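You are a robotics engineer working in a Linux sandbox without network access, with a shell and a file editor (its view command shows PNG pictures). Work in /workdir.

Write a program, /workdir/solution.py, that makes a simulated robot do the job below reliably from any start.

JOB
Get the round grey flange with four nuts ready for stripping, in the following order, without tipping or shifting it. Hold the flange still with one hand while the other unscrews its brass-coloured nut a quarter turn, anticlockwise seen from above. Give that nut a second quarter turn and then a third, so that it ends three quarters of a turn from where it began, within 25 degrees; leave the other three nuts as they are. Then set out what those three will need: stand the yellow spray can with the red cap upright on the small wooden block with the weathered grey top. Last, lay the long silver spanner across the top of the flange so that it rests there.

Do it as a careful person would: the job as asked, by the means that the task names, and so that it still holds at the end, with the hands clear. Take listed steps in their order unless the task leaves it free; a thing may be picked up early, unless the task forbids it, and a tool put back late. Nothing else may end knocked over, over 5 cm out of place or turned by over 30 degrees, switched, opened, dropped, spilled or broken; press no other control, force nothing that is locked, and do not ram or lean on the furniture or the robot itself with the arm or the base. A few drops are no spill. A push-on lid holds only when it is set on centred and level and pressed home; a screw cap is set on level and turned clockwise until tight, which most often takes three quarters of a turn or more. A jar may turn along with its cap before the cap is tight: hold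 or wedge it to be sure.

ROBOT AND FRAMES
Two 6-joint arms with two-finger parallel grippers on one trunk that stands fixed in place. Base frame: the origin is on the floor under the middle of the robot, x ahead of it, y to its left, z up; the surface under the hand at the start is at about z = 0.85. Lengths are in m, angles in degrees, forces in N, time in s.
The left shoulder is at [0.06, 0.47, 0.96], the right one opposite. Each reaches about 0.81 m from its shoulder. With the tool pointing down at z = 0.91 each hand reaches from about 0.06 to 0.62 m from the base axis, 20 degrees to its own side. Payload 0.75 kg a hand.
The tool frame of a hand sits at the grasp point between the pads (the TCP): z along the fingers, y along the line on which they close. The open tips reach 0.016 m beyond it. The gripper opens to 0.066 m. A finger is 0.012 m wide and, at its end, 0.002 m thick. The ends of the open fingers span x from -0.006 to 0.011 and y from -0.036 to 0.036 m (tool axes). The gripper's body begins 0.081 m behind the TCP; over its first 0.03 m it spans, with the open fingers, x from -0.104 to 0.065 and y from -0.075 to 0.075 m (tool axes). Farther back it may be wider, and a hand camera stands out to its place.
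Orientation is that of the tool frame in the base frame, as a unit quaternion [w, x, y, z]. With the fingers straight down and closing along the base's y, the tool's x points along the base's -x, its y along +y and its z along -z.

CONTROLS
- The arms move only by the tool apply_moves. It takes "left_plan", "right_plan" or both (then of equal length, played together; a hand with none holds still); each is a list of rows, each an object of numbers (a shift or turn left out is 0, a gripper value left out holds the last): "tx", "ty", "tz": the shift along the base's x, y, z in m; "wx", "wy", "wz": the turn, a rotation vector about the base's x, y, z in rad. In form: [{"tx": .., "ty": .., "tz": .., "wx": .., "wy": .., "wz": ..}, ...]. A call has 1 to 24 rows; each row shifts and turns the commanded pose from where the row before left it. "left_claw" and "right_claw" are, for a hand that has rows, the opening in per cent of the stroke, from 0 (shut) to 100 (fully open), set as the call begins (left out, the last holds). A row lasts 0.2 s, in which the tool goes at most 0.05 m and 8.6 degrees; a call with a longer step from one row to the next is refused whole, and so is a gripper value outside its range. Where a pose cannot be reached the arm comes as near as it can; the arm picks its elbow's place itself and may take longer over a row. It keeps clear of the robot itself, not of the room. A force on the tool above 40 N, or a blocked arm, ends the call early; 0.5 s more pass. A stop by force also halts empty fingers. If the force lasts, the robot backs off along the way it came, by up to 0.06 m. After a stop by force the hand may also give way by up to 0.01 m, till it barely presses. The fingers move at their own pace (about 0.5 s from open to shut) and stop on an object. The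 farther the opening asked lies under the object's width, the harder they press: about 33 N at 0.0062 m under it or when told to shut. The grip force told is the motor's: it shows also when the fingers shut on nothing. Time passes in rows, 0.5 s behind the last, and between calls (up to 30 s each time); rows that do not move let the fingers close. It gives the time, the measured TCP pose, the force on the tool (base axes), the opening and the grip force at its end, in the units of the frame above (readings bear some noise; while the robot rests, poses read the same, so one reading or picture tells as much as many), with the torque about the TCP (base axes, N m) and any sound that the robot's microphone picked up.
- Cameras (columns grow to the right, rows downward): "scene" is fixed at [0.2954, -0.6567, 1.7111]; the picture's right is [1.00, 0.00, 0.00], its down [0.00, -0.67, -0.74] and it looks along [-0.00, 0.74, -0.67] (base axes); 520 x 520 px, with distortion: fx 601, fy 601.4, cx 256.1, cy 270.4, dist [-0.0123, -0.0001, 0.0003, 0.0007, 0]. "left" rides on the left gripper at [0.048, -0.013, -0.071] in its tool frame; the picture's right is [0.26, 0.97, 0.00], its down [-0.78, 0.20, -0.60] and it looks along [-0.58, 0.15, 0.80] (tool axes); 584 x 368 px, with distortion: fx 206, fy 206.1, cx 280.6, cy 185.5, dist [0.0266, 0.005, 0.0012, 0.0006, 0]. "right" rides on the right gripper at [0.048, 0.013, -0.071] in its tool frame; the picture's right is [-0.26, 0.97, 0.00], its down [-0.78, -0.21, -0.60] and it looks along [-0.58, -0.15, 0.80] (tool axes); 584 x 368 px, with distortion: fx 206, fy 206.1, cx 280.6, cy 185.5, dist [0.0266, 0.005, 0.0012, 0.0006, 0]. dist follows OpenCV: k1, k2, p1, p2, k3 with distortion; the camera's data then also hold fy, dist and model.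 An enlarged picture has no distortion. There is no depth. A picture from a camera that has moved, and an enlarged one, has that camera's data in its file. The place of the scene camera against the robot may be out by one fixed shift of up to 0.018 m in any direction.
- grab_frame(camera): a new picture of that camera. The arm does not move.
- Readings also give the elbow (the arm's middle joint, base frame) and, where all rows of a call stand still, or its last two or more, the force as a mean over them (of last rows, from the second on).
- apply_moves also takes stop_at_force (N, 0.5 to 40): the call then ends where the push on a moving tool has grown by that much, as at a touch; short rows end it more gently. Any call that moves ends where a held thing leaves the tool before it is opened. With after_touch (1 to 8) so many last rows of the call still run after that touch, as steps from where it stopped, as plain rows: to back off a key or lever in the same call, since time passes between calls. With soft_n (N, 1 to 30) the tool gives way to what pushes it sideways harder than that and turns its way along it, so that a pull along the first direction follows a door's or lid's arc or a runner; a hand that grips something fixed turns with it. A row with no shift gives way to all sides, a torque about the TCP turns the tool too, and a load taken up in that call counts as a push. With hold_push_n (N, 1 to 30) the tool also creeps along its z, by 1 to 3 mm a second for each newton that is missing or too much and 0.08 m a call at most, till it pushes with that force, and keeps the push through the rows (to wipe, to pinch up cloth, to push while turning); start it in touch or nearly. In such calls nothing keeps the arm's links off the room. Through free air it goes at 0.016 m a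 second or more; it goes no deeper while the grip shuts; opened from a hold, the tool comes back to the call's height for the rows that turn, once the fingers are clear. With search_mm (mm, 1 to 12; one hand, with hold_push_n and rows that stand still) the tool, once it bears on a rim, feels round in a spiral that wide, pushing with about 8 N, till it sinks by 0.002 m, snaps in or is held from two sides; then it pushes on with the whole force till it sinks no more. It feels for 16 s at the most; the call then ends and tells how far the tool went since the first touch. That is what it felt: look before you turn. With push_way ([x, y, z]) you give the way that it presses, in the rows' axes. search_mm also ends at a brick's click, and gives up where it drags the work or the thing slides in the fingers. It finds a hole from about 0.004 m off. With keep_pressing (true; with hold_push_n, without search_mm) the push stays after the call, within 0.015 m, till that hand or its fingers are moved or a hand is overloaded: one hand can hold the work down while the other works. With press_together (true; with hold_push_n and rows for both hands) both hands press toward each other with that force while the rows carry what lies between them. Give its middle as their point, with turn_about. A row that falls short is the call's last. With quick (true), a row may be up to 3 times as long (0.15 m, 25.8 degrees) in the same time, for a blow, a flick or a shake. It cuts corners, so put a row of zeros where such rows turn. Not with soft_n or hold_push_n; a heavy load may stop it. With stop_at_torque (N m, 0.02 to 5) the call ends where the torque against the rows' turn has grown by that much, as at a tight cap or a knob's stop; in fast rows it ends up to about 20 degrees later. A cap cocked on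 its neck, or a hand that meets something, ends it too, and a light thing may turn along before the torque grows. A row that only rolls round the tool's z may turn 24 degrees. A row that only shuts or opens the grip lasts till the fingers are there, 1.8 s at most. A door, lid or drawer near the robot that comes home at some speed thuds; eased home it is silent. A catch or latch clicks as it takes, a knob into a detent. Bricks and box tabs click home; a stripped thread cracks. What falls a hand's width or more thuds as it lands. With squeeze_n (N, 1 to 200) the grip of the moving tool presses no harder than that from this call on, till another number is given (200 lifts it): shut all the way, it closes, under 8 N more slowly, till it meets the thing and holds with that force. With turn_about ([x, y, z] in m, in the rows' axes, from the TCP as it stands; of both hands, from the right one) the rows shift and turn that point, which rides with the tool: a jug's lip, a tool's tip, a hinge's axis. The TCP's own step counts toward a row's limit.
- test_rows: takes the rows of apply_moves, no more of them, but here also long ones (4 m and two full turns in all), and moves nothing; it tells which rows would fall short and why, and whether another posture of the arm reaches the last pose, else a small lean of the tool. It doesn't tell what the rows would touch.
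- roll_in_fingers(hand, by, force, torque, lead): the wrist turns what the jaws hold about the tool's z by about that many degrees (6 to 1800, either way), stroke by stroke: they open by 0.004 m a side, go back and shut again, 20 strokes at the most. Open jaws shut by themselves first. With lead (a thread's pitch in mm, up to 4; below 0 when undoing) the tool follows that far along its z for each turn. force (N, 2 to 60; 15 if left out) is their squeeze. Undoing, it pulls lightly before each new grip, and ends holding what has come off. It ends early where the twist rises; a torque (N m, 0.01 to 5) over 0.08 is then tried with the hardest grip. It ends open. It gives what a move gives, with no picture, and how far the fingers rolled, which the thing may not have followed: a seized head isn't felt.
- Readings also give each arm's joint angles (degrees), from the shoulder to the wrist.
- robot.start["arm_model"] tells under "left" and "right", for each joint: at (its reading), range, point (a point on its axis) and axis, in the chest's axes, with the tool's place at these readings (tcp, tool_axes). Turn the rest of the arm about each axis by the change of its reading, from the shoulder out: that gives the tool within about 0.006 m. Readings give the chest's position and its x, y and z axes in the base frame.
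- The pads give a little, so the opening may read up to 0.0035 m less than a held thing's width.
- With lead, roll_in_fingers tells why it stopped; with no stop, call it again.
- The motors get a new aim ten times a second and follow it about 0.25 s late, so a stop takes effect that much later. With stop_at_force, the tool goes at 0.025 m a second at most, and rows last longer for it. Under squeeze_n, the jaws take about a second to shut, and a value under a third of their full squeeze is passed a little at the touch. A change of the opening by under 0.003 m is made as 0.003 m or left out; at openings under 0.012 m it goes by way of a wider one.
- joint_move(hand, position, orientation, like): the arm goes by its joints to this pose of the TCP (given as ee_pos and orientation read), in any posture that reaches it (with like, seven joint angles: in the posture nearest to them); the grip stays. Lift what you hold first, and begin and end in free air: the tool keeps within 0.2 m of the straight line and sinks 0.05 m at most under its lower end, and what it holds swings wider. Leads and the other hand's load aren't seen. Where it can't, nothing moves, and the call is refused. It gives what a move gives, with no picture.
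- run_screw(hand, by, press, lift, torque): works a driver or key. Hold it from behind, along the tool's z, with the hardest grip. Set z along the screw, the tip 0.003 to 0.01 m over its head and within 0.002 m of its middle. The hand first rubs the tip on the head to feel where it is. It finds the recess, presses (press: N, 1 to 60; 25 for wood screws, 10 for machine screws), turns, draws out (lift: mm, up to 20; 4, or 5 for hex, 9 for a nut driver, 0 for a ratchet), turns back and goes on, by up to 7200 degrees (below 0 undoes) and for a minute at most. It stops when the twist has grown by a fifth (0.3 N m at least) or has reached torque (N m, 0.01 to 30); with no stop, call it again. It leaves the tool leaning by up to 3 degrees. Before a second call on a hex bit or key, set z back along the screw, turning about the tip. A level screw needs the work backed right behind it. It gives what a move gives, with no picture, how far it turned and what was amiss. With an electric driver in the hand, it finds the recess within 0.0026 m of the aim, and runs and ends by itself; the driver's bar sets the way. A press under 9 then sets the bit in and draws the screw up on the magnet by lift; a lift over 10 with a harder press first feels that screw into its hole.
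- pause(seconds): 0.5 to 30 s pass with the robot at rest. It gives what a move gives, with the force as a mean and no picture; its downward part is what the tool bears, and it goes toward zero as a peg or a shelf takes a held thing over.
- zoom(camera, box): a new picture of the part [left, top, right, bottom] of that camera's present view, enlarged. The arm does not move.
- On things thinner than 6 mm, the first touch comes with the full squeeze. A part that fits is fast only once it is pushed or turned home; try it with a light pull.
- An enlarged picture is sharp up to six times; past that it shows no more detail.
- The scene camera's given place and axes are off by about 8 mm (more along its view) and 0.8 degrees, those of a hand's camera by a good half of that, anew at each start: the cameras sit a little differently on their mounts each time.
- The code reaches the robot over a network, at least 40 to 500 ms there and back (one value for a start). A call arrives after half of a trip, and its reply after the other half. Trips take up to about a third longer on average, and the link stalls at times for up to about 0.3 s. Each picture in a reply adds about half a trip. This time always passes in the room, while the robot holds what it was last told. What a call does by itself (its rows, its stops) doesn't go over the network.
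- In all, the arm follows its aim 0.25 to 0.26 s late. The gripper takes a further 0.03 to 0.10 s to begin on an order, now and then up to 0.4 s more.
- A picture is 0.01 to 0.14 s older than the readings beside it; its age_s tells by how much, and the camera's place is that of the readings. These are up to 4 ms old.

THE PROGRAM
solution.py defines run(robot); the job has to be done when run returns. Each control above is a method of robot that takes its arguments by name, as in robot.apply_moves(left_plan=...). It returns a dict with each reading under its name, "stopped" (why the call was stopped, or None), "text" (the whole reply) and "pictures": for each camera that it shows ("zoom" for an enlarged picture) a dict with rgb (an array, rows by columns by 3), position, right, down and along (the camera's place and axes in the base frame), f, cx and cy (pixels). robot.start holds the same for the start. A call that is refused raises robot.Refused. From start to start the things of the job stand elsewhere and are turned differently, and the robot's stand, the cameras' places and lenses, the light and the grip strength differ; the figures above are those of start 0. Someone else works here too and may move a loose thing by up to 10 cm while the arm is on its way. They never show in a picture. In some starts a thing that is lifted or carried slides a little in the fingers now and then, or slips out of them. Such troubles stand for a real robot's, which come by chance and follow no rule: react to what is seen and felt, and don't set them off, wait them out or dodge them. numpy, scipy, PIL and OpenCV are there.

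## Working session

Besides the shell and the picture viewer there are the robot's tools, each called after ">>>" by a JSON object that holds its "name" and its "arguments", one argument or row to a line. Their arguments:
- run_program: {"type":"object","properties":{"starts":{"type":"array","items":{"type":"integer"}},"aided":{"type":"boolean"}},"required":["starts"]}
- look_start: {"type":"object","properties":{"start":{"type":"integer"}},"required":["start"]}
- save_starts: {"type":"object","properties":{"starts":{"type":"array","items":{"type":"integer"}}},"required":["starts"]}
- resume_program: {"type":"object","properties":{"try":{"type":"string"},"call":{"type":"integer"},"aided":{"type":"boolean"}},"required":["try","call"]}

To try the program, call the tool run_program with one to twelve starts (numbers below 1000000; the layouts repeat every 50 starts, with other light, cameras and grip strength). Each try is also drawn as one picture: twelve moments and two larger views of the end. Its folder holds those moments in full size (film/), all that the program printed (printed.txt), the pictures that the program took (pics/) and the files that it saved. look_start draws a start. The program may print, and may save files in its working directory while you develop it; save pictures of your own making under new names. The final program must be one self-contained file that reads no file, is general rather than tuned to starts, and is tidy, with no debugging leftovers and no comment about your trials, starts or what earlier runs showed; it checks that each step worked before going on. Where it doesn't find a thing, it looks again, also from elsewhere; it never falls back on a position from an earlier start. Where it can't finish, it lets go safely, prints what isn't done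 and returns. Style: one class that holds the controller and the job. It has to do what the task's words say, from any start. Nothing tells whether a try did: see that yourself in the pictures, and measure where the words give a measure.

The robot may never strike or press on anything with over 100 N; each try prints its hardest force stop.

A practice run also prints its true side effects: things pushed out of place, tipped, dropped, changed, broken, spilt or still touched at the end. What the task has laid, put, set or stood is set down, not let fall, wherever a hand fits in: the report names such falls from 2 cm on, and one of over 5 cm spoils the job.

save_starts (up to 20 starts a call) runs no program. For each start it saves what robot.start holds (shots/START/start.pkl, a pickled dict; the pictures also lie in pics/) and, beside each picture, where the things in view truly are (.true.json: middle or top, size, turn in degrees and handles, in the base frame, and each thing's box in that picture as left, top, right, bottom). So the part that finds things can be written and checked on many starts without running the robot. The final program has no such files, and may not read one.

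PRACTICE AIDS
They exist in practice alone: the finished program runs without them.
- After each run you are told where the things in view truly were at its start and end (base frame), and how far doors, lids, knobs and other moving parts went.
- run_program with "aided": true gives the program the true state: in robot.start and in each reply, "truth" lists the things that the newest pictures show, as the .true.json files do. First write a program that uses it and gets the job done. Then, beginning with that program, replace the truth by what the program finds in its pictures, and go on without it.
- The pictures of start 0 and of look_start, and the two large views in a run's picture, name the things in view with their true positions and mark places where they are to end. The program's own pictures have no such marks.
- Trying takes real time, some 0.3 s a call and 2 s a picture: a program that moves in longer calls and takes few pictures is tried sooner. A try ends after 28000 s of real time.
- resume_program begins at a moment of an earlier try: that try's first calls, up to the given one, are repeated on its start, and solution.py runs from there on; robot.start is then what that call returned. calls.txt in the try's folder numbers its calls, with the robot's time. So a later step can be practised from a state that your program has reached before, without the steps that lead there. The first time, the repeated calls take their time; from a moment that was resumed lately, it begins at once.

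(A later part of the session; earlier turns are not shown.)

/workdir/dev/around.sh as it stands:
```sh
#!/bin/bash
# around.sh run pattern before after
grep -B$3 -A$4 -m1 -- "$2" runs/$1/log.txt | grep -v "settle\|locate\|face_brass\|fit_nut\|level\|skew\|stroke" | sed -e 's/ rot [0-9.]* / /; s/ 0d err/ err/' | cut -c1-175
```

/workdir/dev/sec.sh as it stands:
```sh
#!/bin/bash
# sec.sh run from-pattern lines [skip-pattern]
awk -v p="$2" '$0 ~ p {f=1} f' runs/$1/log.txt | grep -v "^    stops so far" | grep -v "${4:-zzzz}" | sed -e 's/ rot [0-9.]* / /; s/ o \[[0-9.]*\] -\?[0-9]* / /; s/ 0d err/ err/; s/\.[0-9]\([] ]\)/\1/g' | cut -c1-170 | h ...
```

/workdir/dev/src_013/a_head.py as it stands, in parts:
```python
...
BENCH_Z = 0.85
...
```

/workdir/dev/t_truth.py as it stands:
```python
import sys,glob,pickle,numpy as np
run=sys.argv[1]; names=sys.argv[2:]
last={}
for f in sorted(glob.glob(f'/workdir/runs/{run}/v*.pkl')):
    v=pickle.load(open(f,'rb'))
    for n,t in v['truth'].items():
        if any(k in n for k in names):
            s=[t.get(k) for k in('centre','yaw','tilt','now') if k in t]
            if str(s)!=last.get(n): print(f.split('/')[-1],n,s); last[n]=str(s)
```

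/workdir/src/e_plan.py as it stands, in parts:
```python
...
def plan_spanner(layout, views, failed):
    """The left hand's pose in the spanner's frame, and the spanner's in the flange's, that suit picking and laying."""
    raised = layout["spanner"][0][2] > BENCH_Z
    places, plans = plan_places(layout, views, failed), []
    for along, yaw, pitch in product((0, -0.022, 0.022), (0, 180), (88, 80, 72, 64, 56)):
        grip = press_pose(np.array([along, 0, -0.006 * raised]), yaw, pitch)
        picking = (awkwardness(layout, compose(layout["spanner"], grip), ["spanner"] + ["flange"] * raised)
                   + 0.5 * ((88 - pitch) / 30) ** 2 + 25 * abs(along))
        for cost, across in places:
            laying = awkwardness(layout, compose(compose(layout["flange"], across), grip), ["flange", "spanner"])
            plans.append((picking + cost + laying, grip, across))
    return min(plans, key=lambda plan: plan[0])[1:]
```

>>> {"name": "run_program", "arguments": {
  "starts": [0,11,14,17,5,8],
  "aided": true
}}

```text
start 0: the program crashed; ended at 422 s after 253 calls; force stops 0; side effects: none; picture: runs/014_start0/film.png
truly, at the start (base frame, m): bolted pipe flange middle [0.567, 0.163, 0.867], turned -118.0 degrees; brass flange nut middle [0.619, 0.179, 0.896], turned to 1080.0 degrees (shut 0.0, open 1440.0); rust remover middle [0.29, -0.157, 0.967], turned -124.0 degrees; weathered block middle [0.377, -0.007, 0.87], turned 68.0 degrees; bench spanner middle [0.397, 0.29, 0.853], turned -76.0 degrees; black flange nut middle [0.515, 0.147, 0.891], turned to -0.0 degrees (shut 0.0, open 1440.0); impact wrench socket middle [0.568, -0.622, 1.087], turned to 0.0 degrees (shut 0.0, open 360.0); zinc flange nut middle [0.551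, 0.215, 0.891], turned to -0.0 degrees (shut 0.0, open 1440.0); first brass screw middle [0.54, -0.35, 0.931], slid to 0.0 (shut 0.0, open 0.029); trigger middle [0.641, -0.516, 1.029], slid to -0.0 (shut 0.0, open 0.008); rusty flange nut middle [0.583, 0.111, 0.891], turned to -0.0 degrees (shut 0.0, open 1440.0); outer nail middle [0.54, -0.03, 0.93], slid to 0.0 (shut 0.0, open 0.03); nut collar middle [0.583, 0.111, 0.885], slid to -0.0 (shut -0.001, open 0.009); second brass screw middle [0.54, -0.27, 0.931], slid to 0.0 (shut 0.0, open 0.029); trigger middle [0.641, -0.624, 1.029], slid to -0.0 (shut 0.0, open 0.008); cordless riveter middle [0.65, -0.515, 1.012], turned -179.0 degrees
truly, at the end (base frame, m): bolted pipe flange middle [0.567, 0.163, 0.867], turned -118.0 degrees; brass flange nut middle [0.619, 0.179, 0.898], turned to 1351.4 degrees (shut 0.0, open 1440.0); rust remover middle [0.376, -0.008, 1.008], turned -123.0 degrees; weathered block middle [0.377, -0.007, 0.87], turned 68.0 degrees; bench spanner middle [0.397, 0.29, 0.853], turned -76.0 degrees; bracket with rivet middle [0.53, 0.39, 0.885], turned 90.0 degrees; impact wrench socket middle [0.568, -0.622, 1.087], turned to 0.0 degrees (shut 0.0, open 360.0); zinc flange nut middle [0.551, 0.215, 0.891], turned to -0.0 degrees (shut 0.0, open 1440.0); nut collar middle [0.551, 0.215, 0.885], slid to -0.0 (shut -0.001, open 0.009); black flange nut middle [0.516, 0.147, 0.891], turned to -0.0 degrees (shut 0.0, open 1440.0); nut collar middle [0.516, 0.147, 0.885], slid to -0.0 (shut -0.001, open 0.009); cable splice middle [0.51, 0.57, 0.857], turned 90.0 degrees; impact driver chuck middle [0.606, -0.732, 1.087], turned to 0.0 degrees (shut 0.0, open 360.0); nut collar middle [0.619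, 0.179, 0.892], slid to 0.0066 (shut -0.001, open 0.009); trigger middle [0.641, -0.624, 1.029], slid to -0.0 (shut 0.0, open 0.008); rusty flange nut middle [0.583, 0.112, 0.891], turned to -0.0 degrees (shut 0.0, open 1440.0)
truly, parts that move: brass flange nut turns from 0 (shut) to 1440 (open) degrees: 1080 at the start, 1080 to 1351.4 on the way, 1351.4 at the end; black flange nut turns from 0 (shut) to 1440 (open) degrees: -0 at the start, -0 to -0 on the way, -0 at the end; impact wrench socket turns from 0 (shut) to 360 (open) degrees: 0 at the start, 0 to 0 on the way, 0 at the end; zinc flange nut turns from 0 (shut) to 1440 (open) degrees: -0 at the start, -0 to -0 on the way, -0 at the end; first brass screw slides from 0 (shut) to 29 (open) mm: 0 at the start, 0 to 0 on the way, 0 at the end; trigger slides from 0 (shut) to 8 (open) mm: -0 at the start, -0 to -0 on the way, -0 at the end; rusty flange nut turns from 0 (shut) to 1440 (open) degrees: -0 at the start, -0 to -0 on the way, -0 at the end; outer nail slides from 0 (shut) to 30 (open) mm: 0 at the start, 0 to 0 on the way, 0 at the end
Trouble: the can is not between the fingers.
Traceback (most recent call last):
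  File "solution.py", line 1617, in run
    dev_job(robot).run()
    ~~~~~~~~~~~~~~~~~~^^
  File "solution.py", line 1518, in run
    if not self.attempt(step):
           ~~~~~~~~~~~~^^^^^^
  File "solution.py", line 1505, in attempt
    step()
    ~~~~^^
  File "solution.py", line 1593, in g
    log('==', name); return f(*a, **k)
                            ~^^^^^^^^^
  File "solution.py", line 1465, in lay_spanner
    grip, across = plan_spanner(self.layout, self.overviews, self.failed_ways)
                   ~~~~~~~~~~~~^^^^^^^^^^^^^^^^^^^^^^^^^^^^^^^^^^^^^^^^^^^^^^^
  File "solution.py", line 1573, in g
    r = f(*a, **k)
  File "solution.py", line 873, in plan_spanner
    picking = (awkwardness(layout, compose(layout["spanner"], grip), ["spanner"] + ["flange"] * raised)
                                                                                   ~~~~~~~~~~~^~~~~~~~
TypeError: can't multiply sequence by non-int of type 'numpy.bool'

start 11: the program crashed; ended at 291 s after 170 calls; force stops 0; side effects: none; picture: runs/014_start11/film.png
truly, at the start (base frame, m): bolted pipe flange middle [0.54, 0.247, 0.867], turned -75.0 degrees; brass flange nut middle [0.567, 0.294, 0.896], turned to 1080.0 degrees (shut 0.0, open 1440.0); rust remover middle [0.388, -0.214, 0.967], turned -104.0 degrees; weathered block middle [0.333, 0.026, 0.87], turned -6.0 degrees; bench spanner middle [0.363, 0.356, 0.853], turned 100.0 degrees; impact wrench socket middle [0.568, -0.572, 1.087], turned to 0.0 degrees (shut 0.0, open 360.0); zinc flange nut middle [0.493, 0.274, 0.891], turned to -0.0 degrees (shut 0.0, open 1440.0); nut collar middle [0.493, 0.274, 0.885], slid to -0.0 (shut -0.001, open 0.009); black flange nut middle [0.513, 0.2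, 0.891], turned to -0.0 degrees (shut 0.0, open 1440.0); trigger middle [0.641, -0.466, 1.029], slid to -0.0 (shut 0.0, open 0.008); first brass screw middle [0.54, -0.3, 0.931], slid to 0.0 (shut 0.0, open 0.029); impact driver chuck middle [0.606, -0.682, 1.087], turned to 0.0 degrees (shut 0.0, open 360.0); trigger middle [0.641, -0.574, 1.029], slid to -0.0 (shut 0.0, open 0.008); rusty flange nut middle [0.587, 0.22, 0.891], turned to -0.0 degrees (shut 0.0, open 1440.0); bracket with rivet middle [0.53, 0.44, 0.885], turned 90.0 degrees; cordless riveter middle [0.65, -0.465, 1.012], turned -179.0 degrees
truly, at the end (base frame, m): bolted pipe flange middle [0.538, 0.25, 0.867], turned -72.0 degrees; brass flange nut middle [0.563, 0.298, 0.898], turned to 1350.4 degrees (shut 0.0, open 1440.0); rust remover middle [0.332, 0.022, 1.008], turned -85.0 degrees; weathered block middle [0.332, 0.023, 0.87], turned -7.0 degrees; bench spanner middle [0.363, 0.356, 0.853], turned 100.0 degrees; zinc flange nut middle [0.49, 0.275, 0.891], turned to -0.0 degrees (shut 0.0, open 1440.0); nut collar middle [0.49, 0.275, 0.885], slid to -0.0 (shut -0.001, open 0.009); impact wrench socket middle [0.568, -0.572, 1.087], turned to 0.0 degrees (shut 0.0, open 360.0); bracket with rivet middle [0.53, 0.44, 0.885], turned 90.0 degrees; nut collar middle [0.563, 0.298, 0.892], slid to 0.0066 (shut -0.001, open 0.009); black flange nut middle [0.514, 0.202, 0.891], turned to -0.0 degrees (shut 0.0, open 1440.0); nut collar middle [0.514, 0.202, 0.885], slid to -0.0 (shut -0.001, open 0.009); impact driver chuck middle [0.606, -0.682, 1.087], turned to 0.0 degrees (shut 0.0, open 360.0); rusty flange nut middle [0.586, 0.226, 0.891], turned to -0.0 degrees (shut 0.0, open 1440.0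); nut collar middle [0.586, 0.226, 0.885], slid to -0.0 (shut -0.001, open 0.009); trigger middle [0.641, -0.574, 1.029], slid to -0.0 (shut 0.0, open 0.008)
truly, parts that move: brass flange nut turns from 0 (shut) to 1440 (open) degrees: 1080 at the start, 1079.7 to 1350.4 on the way, 1350.4 at the end; impact wrench socket turns from 0 (shut) to 360 (open) degrees: 0 at the start, 0 to 0 on the way, 0 at the end; zinc flange nut turns from 0 (shut) to 1440 (open) degrees: -0 at the start, -0 to -0 on the way, -0 at the end; nut collar slides from -1 (shut) to 9 (open) mm: -0 at the start, -0 to 6.6 on the way, -0 at the end; black flange nut turns from 0 (shut) to 1440 (open) degrees: -0 at the start, -0 to -0 on the way, -0 at the end; trigger slides from 0 (shut) to 8 (open) mm: -0 at the start, -0 to -0 on the way, -0 at the end; first brass screw slides from 0 (shut) to 29 (open) mm: 0 at the start, 0 to 0 on the way, 0 at the end; impact driver chuck turns from 0 (shut) to 360 (open) degrees: 0 at the start, 0 to 0 on the way, 0 at the end
Traceback (most recent call last):
  File "solution.py", line 1617, in run
    dev_job(robot).run()
    ~~~~~~~~~~~~~~~~~~^^
  File "solution.py", line 1518, in run
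    if not self.attempt(step):
           ~~~~~~~~~~~~^^^^^^
  File "solution.py", line 1505, in attempt
    step()
    ~~~~^^
  File "solution.py", line 1593, in g
    log('==', name); return f(*a, **k)
                            ~^^^^^^^^^
  File "solution.py", line 1465, in lay_spanner
    grip, across = plan_spanner(self.layout, self.overviews, self.failed_ways)
                   ~~~~~~~~~~~~^^^^^^^^^^^^^^^^^^^^^^^^^^^^^^^^^^^^^^^^^^^^^^^
  File "solution.py", line 1573, in g
    r = f(*a, **k)
  File "solution.py", line 873, in plan_spanner
    picking = (awkwardness(layout, compose(layout["spanner"], grip), ["spanner"] + ["flange"] * raised)
                                                                                   ~~~~~~~~~~~^~~~~~~~
TypeError: can't multiply sequence by non-int of type 'numpy.bool'

start 14: the program crashed; ended at 619 s after 312 calls; force stops 2, the hardest at 40 N; side effects: none; picture: runs/014_start14/film.png
truly, at the start (base frame, m): bolted pipe flange middle [0.587, 0.143, 0.867], turned 76.0 degrees; brass flange nut middle [0.541, 0.115, 0.896], turned to 1080.0 degrees (shut 0.0, open 1440.0); rust remover middle [0.287, -0.217, 0.967], turned 129.0 degrees; weathered block middle [0.28, -0.02, 0.87], turned 29.0 degrees; bench spanner middle [0.261, 0.233, 0.853], turned -101.0 degrees; outer nail middle [0.54, -0.03, 0.93], slid to 0.0 (shut 0.0, open 0.03); inner nail middle [0.54, -0.1, 0.93], slid to 0.0 (shut 0.0, open 0.03); nut collar middle [0.541, 0.115, 0.89], slid to 0.0053 (shut -0.001, open 0.009); black screw middle [0.54, -0.19, 0.902], slid to 0.029 (shut 0.0, open 0.029); rusty flange nut middle [0.559, 0.189, 0.891], turned to -0.0 degrees (shut 0.0, open 1440.0); nut collar middle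 [0.559, 0.189, 0.885], slid to -0.0 (shut -0.001, open 0.009); pine trial beam middle [0.54, -0.19, 0.885], turned 90.0 degrees; second brass screw middle [0.54, -0.27, 0.931], slid to 0.0 (shut 0.0, open 0.029); bracket with rivet middle [0.53, 0.39, 0.885], turned 90.0 degrees; zinc flange nut middle [0.615, 0.097, 0.891], turned to -0.0 degrees (shut 0.0, open 1440.0); black flange nut middle [0.633, 0.171, 0.891], turned to -0.0 degrees (shut 0.0, open 1440.0)
truly, at the end (base frame, m): bolted pipe flange middle [0.592, 0.142, 0.867], turned 79.0 degrees; brass flange nut middle [0.548, 0.111, 0.898], turned to 1348.0 degrees (shut 0.0, open 1440.0); rust remover middle [0.283, -0.025, 1.008], turned 140.0 degrees; weathered block middle [0.28, -0.02, 0.87], turned 29.0 degrees; bench spanner middle [0.261, 0.233, 0.853], turned -101.0 degrees; impact wrench socket middle [0.568, -0.622, 1.087], turned to 0.0 degrees (shut 0.0, open 360.0); impact driver chuck middle [0.606, -0.732, 1.087], turned to 0.0 degrees (shut 0.0, open 360.0); trigger middle [0.641, -0.624, 1.029], slid to -0.0 (shut 0.0, open 0.008); trigger middle [0.641, -0.516, 1.029], slid to -0.0 (shut 0.0, open 0.008); bracket with rivet middle [0.53, 0.39, 0.885], turned 90.0 degrees; rusty flange nut middle [0.562, 0.186, 0.891], turned to -0.0 degrees (shut 0.0, open 1440.0); nut collar middle [0.562, 0.186, 0.885], slid to -0.0 (shut -0.001, open 0.009); nut collar middle [0.548, 0.111, 0.892], slid to 0.0066 (shut -0.001, open 0.009); impact wrench middle [0.666, -0.625, 1.019], turned 178.0 degrees; cordless drill chuck middle [0.586, -0.838, 1.087], turned to 0.0 degrees (shut 0.0, open 360.0); trigger middle [0.641, -0.734, 1.029], slid to -0.0 (shut 0.0, open 0.008)
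truly, parts that move: brass flange nut turns from 0 (shut) to 1440 (open) degrees: 1080 at the start, 1079.6 to 1348.2 on the way, 1348 at the end; outer nail slides from 0 (shut) to 30 (open) mm: 0 at the start, 0 to 0 on the way, 0 at the end; inner nail slides from 0 (shut) to 30 (open) mm: 0 at the start, 0 to 0 on the way, 0 at the end; nut collar slides from -1 (shut) to 9 (open) mm: 5.3 at the start, -0 to 6.6 on the way, 6.6 at the end; black screw slides from 0 (shut) to 29 (open) mm: 29 at the start, 29 to 29 on the way, 29 at the end; rusty flange nut turns from 0 (shut) to 1440 (open) degrees: -0 at the start, -0 to -0 on the way, -0 at the end; second brass screw slides from 0 (shut) to 29 (open) mm: 0 at the start, 0 to 0 on the way, 0 at the end; zinc flange nut turns from 0 (shut) to 1440 (open) degrees: -0 at the start, -0 to -0 on the way, -0 at the end
Trouble: the right hand has lost its hold.
Traceback (most recent call last):
  File "solution.py", line 1617, in run
    dev_job(robot).run()
    ~~~~~~~~~~~~~~~~~~^^
  File "solution.py", line 1518, in run
    if not self.attempt(step):
           ~~~~~~~~~~~~^^^^^^
  File "solution.py", line 1505, in attempt
    step()
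    ~~~~^^
  File "solution.py", line 1593, in g
    log('==', name); return f(*a, **k)
                            ~^^^^^^^^^
  File "solution.py", line 1465, in lay_spanner
    grip, across = plan_spanner(self.layout, self.overviews, self.failed_ways)
                   ~~~~~~~~~~~~^^^^^^^^^^^^^^^^^^^^^^^^^^^^^^^^^^^^^^^^^^^^^^^
  File "solution.py", line 1573, in g
    r = f(*a, **k)
  File "solution.py", line 873, in plan_spanner
    picking = (awkwardness(layout, compose(layout["spanner"], grip), ["spanner"] + ["flange"] * raised)
                                                                                   ~~~~~~~~~~~^~~~~~~~
TypeError: can't multiply sequence by non-int of type 'numpy.bool'

start 17: the program crashed; ended at 290 s after 181 calls; force stops 0; side effects: none; picture: runs/014_start17/film.png
truly, at the start (base frame, m): bolted pipe flange middle [0.555, 0.09, 0.867], turned 114.0 degrees; brass flange nut middle [0.536, 0.04, 0.896], turned to 1080.0 degrees (shut 0.0, open 1440.0); rust remover middle [0.364, -0.317, 0.967], turned 89.0 degrees; weathered block middle [0.359, -0.037, 0.87], turned 16.0 degrees; bench spanner middle [0.282, 0.191, 0.853], turned 101.0 degrees; rusty flange nut middle [0.505, 0.109, 0.891], turned to -0.0 degrees (shut 0.0, open 1440.0); nut collar middle [0.536, 0.04, 0.89], slid to 0.0053 (shut -0.001, open 0.009); outer nail middle [0.59, -0.08, 0.93], slid to 0.0 (shut 0.0, open 0.03); inner nail middle [0.59, -0.15, 0.93], slid to 0.0 (shut 0.0, open 0.03); black flange nut middle [0.574, 0.141, 0.891], turned to -0.0 degrees (shut 0.0, open 1440.0); nut collar middle [0.574, 0.141, 0.885], slid to -0.0 (shut -0.001, open 0.009); black screw middle [0.59, -0.24, 0.902], slid to 0.029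 (shut 0.0, open 0.029); pine trial beam middle [0.59, -0.24, 0.885], turned 90.0 degrees; zinc flange nut middle [0.605, 0.071, 0.891], turned to -0.0 degrees (shut 0.0, open 1440.0); nut collar middle [0.605, 0.071, 0.885], slid to -0.0 (shut -0.001, open 0.009); second brass screw middle [0.59, -0.32, 0.931], slid to 0.0 (shut 0.0, open 0.029)
truly, at the end (base frame, m): bolted pipe flange middle [0.555, 0.09, 0.867], turned 114.0 degrees; brass flange nut middle [0.536, 0.04, 0.898], turned to 1347.8 degrees (shut 0.0, open 1440.0); rust remover middle [0.362, -0.04, 1.008], turned 118.0 degrees; weathered block middle [0.359, -0.037, 0.87], turned 16.0 degrees; bench spanner middle [0.282, 0.191, 0.853], turned 101.0 degrees; rusty flange nut middle [0.505, 0.109, 0.891], turned to -0.0 degrees (shut 0.0, open 1440.0); nut collar middle [0.505, 0.109, 0.885], slid to -0.0 (shut -0.001, open 0.009); impact wrench socket middle [0.619, -0.671, 1.087], turned to 0.0 degrees (shut 0.0, open 360.0); black flange nut middle [0.574, 0.141, 0.891], turned to -0.0 degrees (shut 0.0, open 1440.0); nut collar middle [0.574, 0.141, 0.885], slid to -0.0 (shut -0.001, open 0.009); nut collar middle [0.536, 0.04, 0.892], slid to 0.0066 (shut -0.001, open 0.009); bracket with rivet middle [0.58, 0.34, 0.885], turned 90.0 degrees; first brass screw middle [0.59, -0.4, 0.931], slid to 0.0 (shut 0.0, open 0.029); trigger middle [0.692, -0.565, 1.029], slid to -0.0 (shut 0.0, open 0.008); impact driver chuck middle [0.656, -0.781, 1.087], turned to 0.0 degrees (shut 0.0, open 360.0); trigger middle [0.692, -0.674, 1.029], slid to -0.0 (shut 0.0, open 0.008)
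truly, parts that move: brass flange nut turns from 0 (shut) to 1440 (open) degrees: 1080 at the start, 1078.4 to 1347.9 on the way, 1347.8 at the end; rusty flange nut turns from 0 (shut) to 1440 (open) degrees: -0 at the start, -0 to -0 on the way, -0 at the end; nut collar slides from -1 (shut) to 9 (open) mm: 5.3 at the start, -0 to 6.6 on the way, 6.6 at the end; outer nail slides from 0 (shut) to 30 (open) mm: 0 at the start, 0 to 0 on the way, 0 at the end; inner nail slides from 0 (shut) to 30 (open) mm: 0 at the start, 0 to 0 on the way, 0 at the end; black flange nut turns from 0 (shut) to 1440 (open) degrees: -0 at the start, -0 to -0 on the way, -0 at the end; black screw slides from 0 (shut) to 29 (open) mm: 29 at the start, 29 to 29 on the way, 29 at the end; zinc flange nut turns from 0 (shut) to 1440 (open) degrees: -0 at the start, -0 to -0 on the way, -0 at the end
Traceback (most recent call last):
  File "solution.py", line 1617, in run
    dev_job(robot).run()
    ~~~~~~~~~~~~~~~~~~^^
  File "solution.py", line 1518, in run
    if not self.attempt(step):
           ~~~~~~~~~~~~^^^^^^
  File "solution.py", line 1505, in attempt
    step()
    ~~~~^^
  File "solution.py", line 1593, in g
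    log('==', name); return f(*a, **k)
                            ~^^^^^^^^^
  File "solution.py", line 1465, in lay_spanner
    grip, across = plan_spanner(self.layout, self.overviews, self.failed_ways)
                   ~~~~~~~~~~~~^^^^^^^^^^^^^^^^^^^^^^^^^^^^^^^^^^^^^^^^^^^^^^^
  File "solution.py", line 1573, in g
    r = f(*a, **k)
  File "solution.py", line 873, in plan_spanner
    picking = (awkwardness(layout, compose(layout["spanner"], grip), ["spanner"] + ["flange"] * raised)
                                                                                   ~~~~~~~~~~~^~~~~~~~
TypeError: can't multiply sequence by non-int of type 'numpy.bool'

start 5: the program crashed; ended at 368 s after 184 calls; force stops 1, the hardest at 40 N; side effects: none; picture: runs/014_start5/film.png
truly, at the start (base frame, m): bolted pipe flange middle [0.514, 0.183, 0.867], turned -155.0 degrees; brass flange nut middle [0.565, 0.165, 0.896], turned to 1080.0 degrees (shut 0.0, open 1440.0); rust remover middle [0.338, -0.275, 0.967], turned -63.0 degrees; weathered block middle [0.279, -0.046, 0.87], turned 157.0 degrees; bench spanner middle [0.326, 0.509, 0.853], turned 125.0 degrees; black flange nut middle [0.463, 0.201, 0.891], turned to -0.0 degrees (shut 0.0, open 1440.0); inner nail middle [0.54, -0.05, 0.93], slid to 0.0 (shut 0.0, open 0.03); nut collar middle [0.463, 0.201, 0.885], slid to -0.0 (shut -0.001, open 0.009); outer nail middle [0.54, 0.02, 0.93], slid to 0.0 (shut 0.0, open 0.03); rusty flange nut middle [0.496, 0.132, 0.891], turned to -0.0 degrees (shut 0.0, open 1440.0); black screw middle [0.54, -0.14, 0.902], slid to 0.029 (shut 0.0, open 0.029); pine trial beam middle [0.54, -0.14, 0.885], turned 90.0 degrees; zinc flange nut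 middle [0.532, 0.234, 0.891], turned to -0.0 degrees (shut 0.0, open 1440.0); second brass screw middle [0.54, -0.22, 0.931], slid to 0.0 (shut 0.0, open 0.029); first brass screw middle [0.54, -0.3, 0.931], slid to 0.0 (shut 0.0, open 0.029); bracket with rivet middle [0.53, 0.44, 0.885], turned 90.0 degrees
truly, at the end (base frame, m): bolted pipe flange middle [0.514, 0.183, 0.867], turned -155.0 degrees; brass flange nut middle [0.565, 0.165, 0.898], turned to 1348.3 degrees (shut 0.0, open 1440.0); rust remover middle [0.284, -0.042, 1.008], turned -34.0 degrees; weathered block middle [0.279, -0.046, 0.87], turned 157.0 degrees; bench spanner middle [0.326, 0.509, 0.853], turned 125.0 degrees; impact wrench socket middle [0.568, -0.572, 1.087], turned to 0.0 degrees (shut 0.0, open 360.0); bracket with rivet middle [0.53, 0.44, 0.885], turned 90.0 degrees; cable splice middle [0.51, 0.62, 0.857], turned 90.0 degrees; impact driver chuck middle [0.606, -0.682, 1.087], turned to 0.0 degrees (shut 0.0, open 360.0); cordless drill chuck middle [0.586, -0.788, 1.087], turned to 0.0 degrees (shut 0.0, open 360.0); trigger middle [0.641, -0.684, 1.029], slid to -0.0 (shut 0.0, open 0.008); impact wrench middle [0.666, -0.575, 1.019], turned 178.0 degrees; black flange nut middle [0.463, 0.201, 0.891], turned to -0.0 degrees (shut 0.0, open 1440.0); nut collar middle [0.463, 0.201, 0.885], slid to -0.0 (shut -0.001, open 0.009); direction switch middle [0.662, -0.691, 1.051], slid to 0.006 (shut -0.006, open 0.006); zinc flange nut middle [0.532, 0.234, 0.891], turned to -0.0 degrees (shut 0.0, open 1440.0)
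truly, parts that move: brass flange nut turns from 0 (shut) to 1440 (open) degrees: 1080 at the start, 1079.7 to 1348.3 on the way, 1348.3 at the end; black flange nut turns from 0 (shut) to 1440 (open) degrees: -0 at the start, -0 to -0 on the way, -0 at the end; inner nail slides from 0 (shut) to 30 (open) mm: 0 at the start, 0 to 0 on the way, 0 at the end; nut collar slides from -1 (shut) to 9 (open) mm: -0 at the start, -0 to 6.6 on the way, -0 at the end; outer nail slides from 0 (shut) to 30 (open) mm: 0 at the start, 0 to 0 on the way, 0 at the end; rusty flange nut turns from 0 (shut) to 1440 (open) degrees: -0 at the start, -0 to -0 on the way, -0 at the end; black screw slides from 0 (shut) to 29 (open) mm: 29 at the start, 29 to 29 on the way, 29 at the end; zinc flange nut turns from 0 (shut) to 1440 (open) degrees: -0 at the start, -0 to -0 on the way, -0 at the end
Traceback (most recent call last):
  File "solution.py", line 1617, in run
    dev_job(robot).run()
    ~~~~~~~~~~~~~~~~~~^^
  File "solution.py", line 1518, in run
    if not self.attempt(step):
           ~~~~~~~~~~~~^^^^^^
  File "solution.py", line 1505, in attempt
    step()
    ~~~~^^
  File "solution.py", line 1593, in g
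    log('==', name); return f(*a, **k)
                            ~^^^^^^^^^
  File "solution.py", line 1465, in lay_spanner
    grip, across = plan_spanner(self.layout, self.overviews, self.failed_ways)
                   ~~~~~~~~~~~~^^^^^^^^^^^^^^^^^^^^^^^^^^^^^^^^^^^^^^^^^^^^^^^
  File "solution.py", line 1573, in g
    r = f(*a, **k)
  File "solution.py", line 873, in plan_spanner
    picking = (awkwardness(layout, compose(layout["spanner"], grip), ["spanner"] + ["flange"] * raised)
                                                                                   ~~~~~~~~~~~^~~~~~~~
TypeError: can't multiply sequence by non-int of type 'numpy.bool'

start 8: the program crashed; ended at 335 s after 184 calls; force stops 0; side effects: none; picture: runs/014_start8/film.png
truly, at the start (base frame, m): bolted pipe flange middle [0.499, 0.189, 0.867], turned -119.0 degrees; brass flange nut middle [0.551, 0.204, 0.896], turned to 1080.0 degrees (shut 0.0, open 1440.0); rust remover middle [0.341, -0.235, 0.967], turned -145.0 degrees; weathered block middle [0.353, -0.047, 0.87], turned -166.0 degrees; bench spanner middle [0.348, 0.452, 0.853], turned -106.0 degrees; black flange nut middle [0.447, 0.174, 0.891], turned to -0.0 degrees (shut 0.0, open 1440.0); impact wrench socket middle [0.568, -0.572, 1.087], turned to 0.0 degrees (shut 0.0, open 360.0); nut collar middle [0.447, 0.174, 0.885], slid to -0.0 (shut -0.001, open 0.009); zinc flange nut middle [0.484, 0.241, 0.891], turned to -0.0 degrees (shut 0.0, open 1440.0); rusty flange nut middle [0.514, 0.137, 0.891], turned to -0.0 degrees (shut 0.0, open 1440.0); nut collar middle [0.514, 0.137, 0.885], slid to -0.0 (shut -0.001, open 0.009); trigger middle [0.641, -0.466, 1.029], slid to -0.0 (shut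 0.0, open 0.008); first brass screw middle [0.54, -0.3, 0.931], slid to 0.0 (shut 0.0, open 0.029); impact driver chuck middle [0.606, -0.682, 1.087], turned to 0.0 degrees (shut 0.0, open 360.0); trigger middle [0.641, -0.574, 1.029], slid to -0.0 (shut 0.0, open 0.008); outer nail middle [0.54, 0.02, 0.93], slid to 0.0 (shut 0.0, open 0.03)
truly, at the end (base frame, m): bolted pipe flange middle [0.499, 0.189, 0.867], turned -119.0 degrees; brass flange nut middle [0.551, 0.204, 0.898], turned to 1349.8 degrees (shut 0.0, open 1440.0); rust remover middle [0.354, -0.047, 1.008], turned -129.0 degrees; weathered block middle [0.353, -0.047, 0.87], turned -166.0 degrees; bench spanner middle [0.348, 0.452, 0.853], turned -106.0 degrees; impact wrench socket middle [0.568, -0.572, 1.087], turned to 0.0 degrees (shut 0.0, open 360.0); bracket with rivet middle [0.53, 0.44, 0.885], turned 90.0 degrees; zinc flange nut middle [0.484, 0.241, 0.891], turned to -0.0 degrees (shut 0.0, open 1440.0); nut collar middle [0.484, 0.241, 0.885], slid to -0.0 (shut -0.001, open 0.009); impact driver chuck middle [0.606, -0.682, 1.087], turned to 0.0 degrees (shut 0.0, open 360.0); cable splice middle [0.51, 0.62, 0.857], turned 90.0 degrees; black flange nut middle [0.447, 0.175, 0.891], turned to -0.0 degrees (shut 0.0, open 1440.0); nut collar middle [0.447, 0.175, 0.885], slid to -0.0 (shut -0.001, open 0.009); trigger middle [0.641, -0.574, 1.029], slid to -0.0 (shut 0.0, open 0.008); cordless drill chuck middle [0.586, -0.788, 1.087], turned to 0.0 degrees (shut 0.0, open 360.0); trigger middle [0.641, -0.684, 1.029], slid to -0.0 (shut 0.0, open 0.008)
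truly, parts that move: brass flange nut turns from 0 (shut) to 1440 (open) degrees: 1080 at the start, 1079.9 to 1349.8 on the way, 1349.8 at the end; black flange nut turns from 0 (shut) to 1440 (open) degrees: -0 at the start, -0 to -0 on the way, -0 at the end; impact wrench socket turns from 0 (shut) to 360 (open) degrees: 0 at the start, 0 to 0 on the way, 0 at the end; nut collar slides from -1 (shut) to 9 (open) mm: -0 at the start, -0 to 6.6 on the way, -0 at the end; zinc flange nut turns from 0 (shut) to 1440 (open) degrees: -0 at the start, -0 to -0 on the way, -0 at the end; rusty flange nut turns from 0 (shut) to 1440 (open) degrees: -0 at the start, -0 to -0 on the way, -0 at the end; trigger slides from 0 (shut) to 8 (open) mm: -0 at the start, -0 to -0 on the way, -0 at the end; first brass screw slides from 0 (shut) to 29 (open) mm: 0 at the start, 0 to 0 on the way, 0 at the end
Traceback (most recent call last):
  File "solution.py", line 1617, in run
    dev_job(robot).run()
    ~~~~~~~~~~~~~~~~~~^^
  File "solution.py", line 1518, in run
    if not self.attempt(step):
           ~~~~~~~~~~~~^^^^^^
  File "solution.py", line 1505, in attempt
    step()
    ~~~~^^
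  File "solution.py", line 1593, in g
    log('==', name); return f(*a, **k)
                            ~^^^^^^^^^
  File "solution.py", line 1465, in lay_spanner
    grip, across = plan_spanner(self.layout, self.overviews, self.failed_ways)
                   ~~~~~~~~~~~~^^^^^^^^^^^^^^^^^^^^^^^^^^^^^^^^^^^^^^^^^^^^^^^
  File "solution.py", line 1573, in g
    r = f(*a, **k)
  File "solution.py", line 873, in plan_spanner
    picking = (awkwardness(layout, compose(layout["spanner"], grip), ["spanner"] + ["flange"] * raised)
                                                                                   ~~~~~~~~~~~^~~~~~~~
TypeError: can't multiply sequence by non-int of type 'numpy.bool'
```

```bash
cd /workdir && python3 - <<'E'
def sub(f,a,b):
    s=open(f).read(); assert s.count(a)==1,(f,a,s.count(a)); open(f,'w').write(s.replace(a,b))
sub('src/e_plan.py','raised = layout["spanner"][0][2] > BENCH_Z','raised = bool(layout["spanner"][0][2] > BENCH_Z)')
E
dev/around.sh 014_start0 "not between" 14 3 | cut -c1-150; python3 dev/t_truth.py 014_start0 "rust rem" | head -8; echo; dev/sec.sh 014_start11 "== hold_flange" 32 "best_fit\|^  v\|settle\|level" | cut -c1-140;  python3 dev/t_truth.py 014_start11 "pipe flange"; python3 dev/t_truth.py 014_start14 "pipe flange"
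```

```text
  v214_right
  > best_fit (can, 2) -> ([352.8 -217.9 842.8] yaw -0.0 tilt 2.0)
#215 t349 R5 [327.5 -234.8 1101.9] cmd [-0.3 32.3 -15.9] 4d err [-0.5 -0.8 0.0] F [-1 -1 6] gap 66.0 0N o [1186.4] 1 
#216 t351 R5 [353.8 -211.7 1067.3] cmd [27.0 24.2 -28.6] err [-0.7 -1.1 -6.0] F [-9 -7 -3] gap 66.0 0N o [1186.5] 3 
#217 t352 R2 [356.2 -208.9 1067.1] cmd [0.7 1.1 -6.1] err [1.7 1.7 5.9] F [1 -2 8] gap 66.0 0N o [1186.5] 1 
#218 t353 R1 right_claw=0.0 [355.8 -208.0 1066.5] cmd [0.0 0.0 0.0] err [-0.4 0.9 -0.6] F [-4 -1 3] gap 53.0 33N o [1186.6] 1 
== carry_can
#219 t356 R8 [357.0 -204.8 1129.3] cmd [0.0 0.0 79.3] 1d err [1.2 3.2 -16.5] F [-3 -4 -6] gap 0.0 26N o [1186.7] 2 stopped in row 8 (right hand): the 
    stopped in row 8 (right hand): the held thing left the tool; the commanded pose is now the measured one
== let_go
#220 t357 R1 right_claw=100.0 [357.9 -205.0 1130.0] cmd [0.0 0.0 0.0] err [0.9 -0.2 0.7] F [0 -1 0] gap 65.8 0N o [1186.7] 1 
#221 t360 R9 [316.1 -244.2 1188.9] cmd [-44.9 -43.1 65.0] err [3.1 3.9 -6.1] F [2 4 -6] gap 65.8 0N o [1186.6] 1 
!!! Trouble: the can is not between the fingers.
== withdraw
#222 t365 R23 [301.4 -561.1 1174.8] cmd [-11.8 -314.7 -22.4] 69d err [-2.9 -2.2 8.3] F [-7 4 -10] gap 65.8 0N o [1186.4] 1 
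== stand_can
v000_left.pkl rust remover [[0.29, -0.157, 0.967], -124.0, 0]
v039_right.pkl rust remover [[0.354, -0.216, 0.968], -138.0, 0]
v223_scene.pkl rust remover [[0.346, -0.216, 0.968], -142.0, 0]
v238_scene.pkl rust remover [[0.364, 0.0, 1.051], -124.0, 1]
v242_scene.pkl rust remover [[0.377, -0.006, 1.008], -124.0, 1]
v247_scene.pkl rust remover [[0.376, -0.008, 1.008], -123.0, 0]

== hold_flange
#16 t68 R1 right_claw=93 [402 45 1012] cmd [0 0 0] err [-1 1 -1] F [-11 -15 -8] gap 61 0N 
#17 t73 R21 [466 202 978] cmd [62 159 -34] 57d err [1 -2 0] F [-18 -12 7] gap 61 0N 
#18 t74 R3 [468 210 965] cmd [1 8 -13] err [0 -0 -0] F [-20 -12 6] gap 61 0N 
     skew [3 1 -2] rise [-4]
  > plan_hold () -> (1.567, ([-74 43 66] yaw 106 tilt 102.5), 0.062, [0.2245 0.0493], -122.2, [-18.89     0.0696   7.9674  12.48    44.4422 
#20 t82 R4 [456 208 917] cmd [-6 -4 -15] 4d err [-5 2 -32] F [11 8 -17] gap 61 0N 
#21 t83 R3 [463 204 922] cmd [5 -2 8] err [1 -1 -2] F [-2 2 -6] gap 61 0N 
#22 t84 R3 [464 206 936] cmd [-1 1 13] err [2 -0 0] F [-1 0 -6] gap 61 0N 
#23 t85 R3 [463 206 942] cmd [-2 0 8] err [1 -0 -2] F [6 5 -10] gap 61 0N 
     skew [4 1 -2] rise [-2]
#25 t87 R3 [463 206 937] cmd [-0 -0 -10] err [0 0 4] F [15 9 -14] gap 61 0N 
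#26 t90 R14 hold_push_n=6 keep_pressing=True [458 202 910] cmd [0 0 0] err [-4 -4 -27] F [5 7 -11] gap 61 0N 
#27 t94 R14 hold_push_n=6 keep_pressing=True [455 200 904] cmd [0 0 0] err [-2 -1 -5] F [-2 -0 10] gap 61 0N 
#28 t97 R14 hold_push_n=6 keep_pressing=True [455 200 904] cmd [0 0 0] err [0 0 -0] F [-4 -6 14] gap 60 0N 
  = hold miss [-8 -0 -13] tip r [77 -13] slack [10]
#29 t98 L1 left_claw=51 [309 379 1161] cmd [0 0 0] err [-0 -0 0] F [0 0 -2] gap 33 0N 
#30 t104 L24 [559 297 1004] cmd [253 -84 -153] 80d err [-2 2 -2] F [-6 2 1] gap 33 0N 
#31 t105 L1 [560 297 1004] cmd [0 0 0] err [0 -0 -0] F [-2 0 2] gap 33 0N 
  > face_brass () -> (([539 246 848] yaw 60 tilt 0.5), 2.283)
  > fit_nut () -> (([566 293 849] yaw 75 tilt 0.5), 0.8984)
     skew [-0 0 0] rise [1]
  = turned 0 truth 0 nut in tool [-2 9 104]
== stroke
#34 t107 L5 [566 292 962] cmd [6 -5 -46] 5d err [-0 1 4] F [-0 1 4] gap 33 0N 
#35 t108 L3 [566 291 943] cmd [0 -1 -19] err [0 0 0] F [5 -1 6] gap 33 0N 
  > face_brass () -> (([539 244 850] yaw 62 tilt 0.2), 1.723)
  > fit_nut () -> (([566 292 850] yaw 75 tilt 0.2), 0.8906)
     skew [-0 0 0] rise [1]
  = turned -1 truth 0 nut in tool [0 0 43]
#38 t110 L3 [566 290 930] cmd [-0 -0 -12] 1d err [0 -0 -0] F [4 -2 7] gap 33 0N 
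#39 t111 L3 [566 290 914] cmd [-0 0 -16] err [0 -0 -0] F [5 -2 6] gap 33 0N 
v000_left.pkl bolted pipe flange [[0.54, 0.247, 0.867], -75.0, 0]
v050_left.pkl bolted pipe flange [[0.54, 0.248, 0.867], -74.0, 0]
v082_left.pkl bolted pipe flange [[0.539, 0.249, 0.867], -74.0, 0]
v087_left.pkl bolted pipe flange [[0.539, 0.249, 0.867], -73.0, 0]
v104_left.pkl bolted pipe flange [[0.539, 0.25, 0.867], -73.0, 0]
v126_left.pkl bolted pipe flange [[0.538, 0.25, 0.867], -72.0, 0]
v000_left.pkl bolted pipe flange [[0.587, 0.143, 0.867], 76.0, 0]
v086_left.pkl bolted pipe flange [[0.588, 0.143, 0.867], 77.0, 0]
v114_left.pkl bolted pipe flange [[0.591, 0.142, 0.867], 78.0, 0]
v117_left.pkl bolted pipe flange [[0.59, 0.142, 0.867], 78.0, 0]
v130_left.pkl bolted pipe flange [[0.591, 0.142, 0.867], 78.0, 0]
v151_left.pkl bolted pipe flange [[0.592, 0.142, 0.867], 79.0, 0]
```

```bash
cd /workdir && dev/sec.sh 014_start14 "== hold_flange" 24 "best_fit\|^  v\|settle\|level\|skew" | cut -c1-140; echo ...; grep "^#[0-9]* t[0-9]* L" runs/014_start14/log.txt | awk -F'[# ]' '$2>=70 && $2<=128' | sed -e 's/ rot [0-9.]* / /; s/ 0d err/ err/; s/\.[0-9]\([] ]\)/\1/g; s/gap/g/; s/ t[0-9]* / /' | cut -c1-125
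```

```text
== hold_flange
#41 t153 R1 right_claw=93 [299 -247 1157] cmd [0 0 0] err [0 0 0] F [-6 -8 -8] gap 61 0N 
#42 t159 R24 [505 64 1088] cmd [204 311 -61] 45d err [1 0 -7] F [-15 -27 -9] gap 61 0N 
#43 t164 R20 [528 115 960] cmd [26 49 -126] 5d err [-4 2 -0] F [-14 -25 2] gap 61 0N 
  > plan_hold () -> (2.479, ([66 -6 57] yaw 36 tilt 111.2), 0.062, [-18.3865   0.5055], -115.8, [-48.1914   0.0637 -26.2631  21.2457 -20.344
#45 t170 R5 [535 102 910] cmd [7 -10 -24] 1d err [-0 -2 -26] F [15 29 -6] gap 61 0N 
#46 t172 R2 [536 104 923] cmd [0 2 5] err [0 -0 7] F [-7 -15 -3] gap 61 0N 
#48 t173 R3 [538 103 917] cmd [1 -2 -7] 1d err [0 0 1] F [10 20 -3] gap 61 0N 
#49 t177 R14 hold_push_n=6 keep_pressing=True [539 104 904] cmd [0 0 0] err [1 1 -13] F [5 8 7] gap 61 0N 
#50 t180 R14 hold_push_n=6 keep_pressing=True [540 105 903] cmd [0 0 0] err [0 0 -0] F [-9 -13 10] gap 61 0N 
  = hold miss [2 2 0] tip r [62 0] slack [10]
#51 t182 L1 left_claw=51 [309 380 1161] cmd [0 0 0] err [-0 0 0] F [-2 2 -5] gap 34 0N 
#52 t187 L24 [532 154 996] cmd [223 -228 -160] 74d err [-1 1 -5] F [-26 15 -10] gap 34 0N 
#53 t188 L1 [532 154 996] cmd [0 0 0] err [0 -0 0] F [-24 12 -9] gap 34 0N 
  > face_brass () -> (([585 138 848] yaw -148 tilt 1.1), 1.852)
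  > fit_nut () -> (([539 110 849] yaw -135 tilt 1.1), 1)
  = turned 0 truth 0 nut in tool [-10 12 106]
== stroke
#56 t191 L8 [540 122 952] cmd [9 -32 -43] 19d err [-1 0 -0] F [-22 14 -5] gap 34 0N 
#57 t193 L3 [543 120 941] cmd [1 -0 -14] err [1 -1 3] F [8 -5 6] gap 34 0N 
  > face_brass () -> (([588 137 850] yaw -148 tilt 0.3), 1.374)
  > fit_nut () -> (([541 109 850] yaw -134 tilt 0.3), 0.9916)
  = turned 1 truth 0 nut in tool [2 0 43]
#60 t195 L3 [542 119 927] cmd [-0 0 -12] 1d err [0 -1 -1] F [8 -5 7] gap 34 0N 
...
#70 L11 [544 125 932] cmd [-0 0 -8] 63d err [2 1 -2] F [16 -10 6] g 34 0N o [903] 10 
#73 L2 [541 120 931] cmd [-1 -6 -6] 3d err [-1 1 5] F [-21 13 -2] g 34 0N o [903] 11 
#74 L3 [543 112 917] cmd [0 -7 -18] err [1 -0 4] F [1 0 5] g 34 0N o [903] 11 
#75 L2 [544 110 912] cmd [-1 0 -9] err [2 -2 3] F [23 -15 14] g 34 0N o [902] 10 
#76 L2 [543 111 911] cmd [-2 2 -5] err [0 -0 5] F [23 -14 16] g 34 1N o [902] 9 
#77 L2 [543 111 910] cmd [-0 0 -5] err [0 -0 4] F [22 -13 18] g 34 1N o [902] 10 
#78 L2 [543 111 910] cmd [-0 0 -4] err [1 -1 4] F [21 -12 19] g 34 1N o [901] 9 
#79 L2 [542 111 909] cmd [-1 1 -4] err [0 -0 3] F [20 -12 21] g 34 2N o [901] 10 
#80 L2 [543 111 909] cmd [-0 0 -4] err [0 -0 3] F [19 -12 22] g 34 2N o [901] 10 
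#81 L2 [543 111 908] cmd [-0 0 -3] err [0 -1 3] F [19 -11 24] g 34 1N o [901] 12 
#83 L1 left_claw=0 [541 114 908] cmd [0 0 0] err [-1 3 0] F [16 -6 27] g 20 33N o [900] 10 
#84 L7 [541 114 907] cmd [0 0 0] 33d err [0 -0 -0] F [-6 6 17] g 18 32N o [903] 10 
#85 L1 left_claw=51 [540 114 901] cmd [0 0 0] err [-1 0 -6] F [-4 2 1] g 33 0N o [903] 1 stopped in row 1 (left hand): the fo
#87 L2 [544 112 911] cmd [3 -2 3] 3d err [0 0 5] F [-27 16 -5] g 33 0N o [903] 0 
#88 L2 [544 112 911] cmd [-0 -0 -1] err [0 0 1] F [-7 5 0] g 33 0N o [903] -0 
#89 L2 [543 111 907] cmd [-0 -0 -2] err [0 -0 -1] F [10 -5 5] g 33 0N o [903] 1 
#90 L1 left_claw=0 [542 110 906] cmd [0 0 0] err [-1 -1 -0] F [4 -2 6] g 19 32N o [903] 1 
#91 L6 [543 111 905] cmd [0 0 0] 31d err [0 0 -1] F [-24 15 -0] g 20 33N o [903] 0 
#92 L1 left_claw=51 [543 111 905] cmd [0 0 0] err [0 -0 -0] F [2 -1 2] g 34 0N o [903] 0 
#94 L4 [539 120 909] cmd [-0 9 28] 1d err [-3 0 -25] F [-3 1 -9] g 34 0N o [903] -0 
#95 L4 [544 118 955] cmd [3 -0 25] err [1 -2 21] F [-24 14 -8] g 34 0N o [903] -0 
#96 L10 [546 122 936] cmd [-0 3 -17] 57d err [1 0 -2] F [-3 1 -1] g 34 0N o [903] 0 
#99 L2 [545 121 922] cmd [-2 -4 -9] 5d err [1 2 -4] F [21 -12 5] g 34 0N o [903] 1 
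#100 L3 [543 111 920] cmd [-1 -9 -12] err [-0 -0 10] F [13 -7 6] g 34 0N o [903] 0 
#101 L2 [544 110 912] cmd [0 0 -10] err [0 -1 2] F [23 -13 11] g 34 0N o [902] 1 
#102 L2 [544 110 912] cmd [-0 1 -5] err [0 -1 5] F [24 -13 13] g 34 1N o [902] 1 
#103 L2 [544 110 911] cmd [-0 1 -5] err [0 -1 4] F [22 -14 14] g 34 1N o [902] 1 
#104 L2 [543 111 910] cmd [-0 1 -4] err [-0 -0 4] F [20 -13 16] g 34 2N o [902] 1 
#105 L2 [543 111 910] cmd [0 0 -4] err [-0 -0 4] F [20 -12 16] g 34 2N o [902] 1 
#106 L2 [543 110 909] cmd [0 0 -4] err [-0 -1 3] F [17 -11 18] g 34 0N o [901] -1 
#107 L2 [543 110 909] cmd [0 1 -3] err [-0 -1 3] F [17 -11 21] g 34 1N o [901] -0 
#108 L2 [544 110 909] cmd [0 1 -3] err [0 -1 3] F [14 -11 21] g 34 1N o [901] -0 
#109 L2 [543 110 908] cmd [-0 1 -3] err [-0 -1 2] F [16 -14 23] g 34 1N o [901] -1 
#111 L1 left_claw=0 [542 113 908] cmd [0 0 0] err [-0 2 -0] F [14 -10 25] g 20 32N o [900] 0 
#112 L2 [542 113 909] cmd [0 0 0] 4d err [0 -0 0] F [3 -4 21] g 20 33N o [900] 0 
#113 L1 left_claw=51 [541 114 904] cmd [0 0 0] err [-1 0 -5] F [-6 4 1] g 34 1N o [902] 2 stopped in row 1 (left hand): the f
#115 L4 [539 127 911] cmd [-0 12 30] err [-1 1 -22] F [-1 -1 -11] g 34 1N o [902] 1 
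#116 L3 [541 125 941] cmd [1 -1 22] err [0 -0 7] F [-6 3 -9] g 34 0N o [903] 2 
#119 L3 [547 120 956] cmd [4 -5 -6] 13d err [1 0 21] F [-28 18 -7] g 34 0N o [903] 2 
#120 L3 [546 119 934] cmd [-1 -0 -16] err [0 -0 -4] F [17 -10 6] g 34 0N o [903] 1 
#123 L4 [546 110 924] cmd [-0 -8 -20] 1d err [0 -0 9] F [5 -3 6] g 34 0N o [903] 2 
#124 L3 [546 110 909] cmd [-0 0 -13] err [0 -0 -1] F [8 -4 6] g 34 0N o [903] 0 
#125 L2 [546 110 906] cmd [-0 0 -3] err [-0 -0 0] F [8 -4 6] g 34 0N o [903] -0 
#127 L1 left_claw=0 [544 110 904] cmd [0 0 0] err [-1 -0 -1] F [18 -10 14] g 19 33N o [903] 1 
#128 L7 [545 110 903] cmd [0 0 0] 33d err [0 0 -1] F [-5 3 3] g 19 33N o [903] 0 
```

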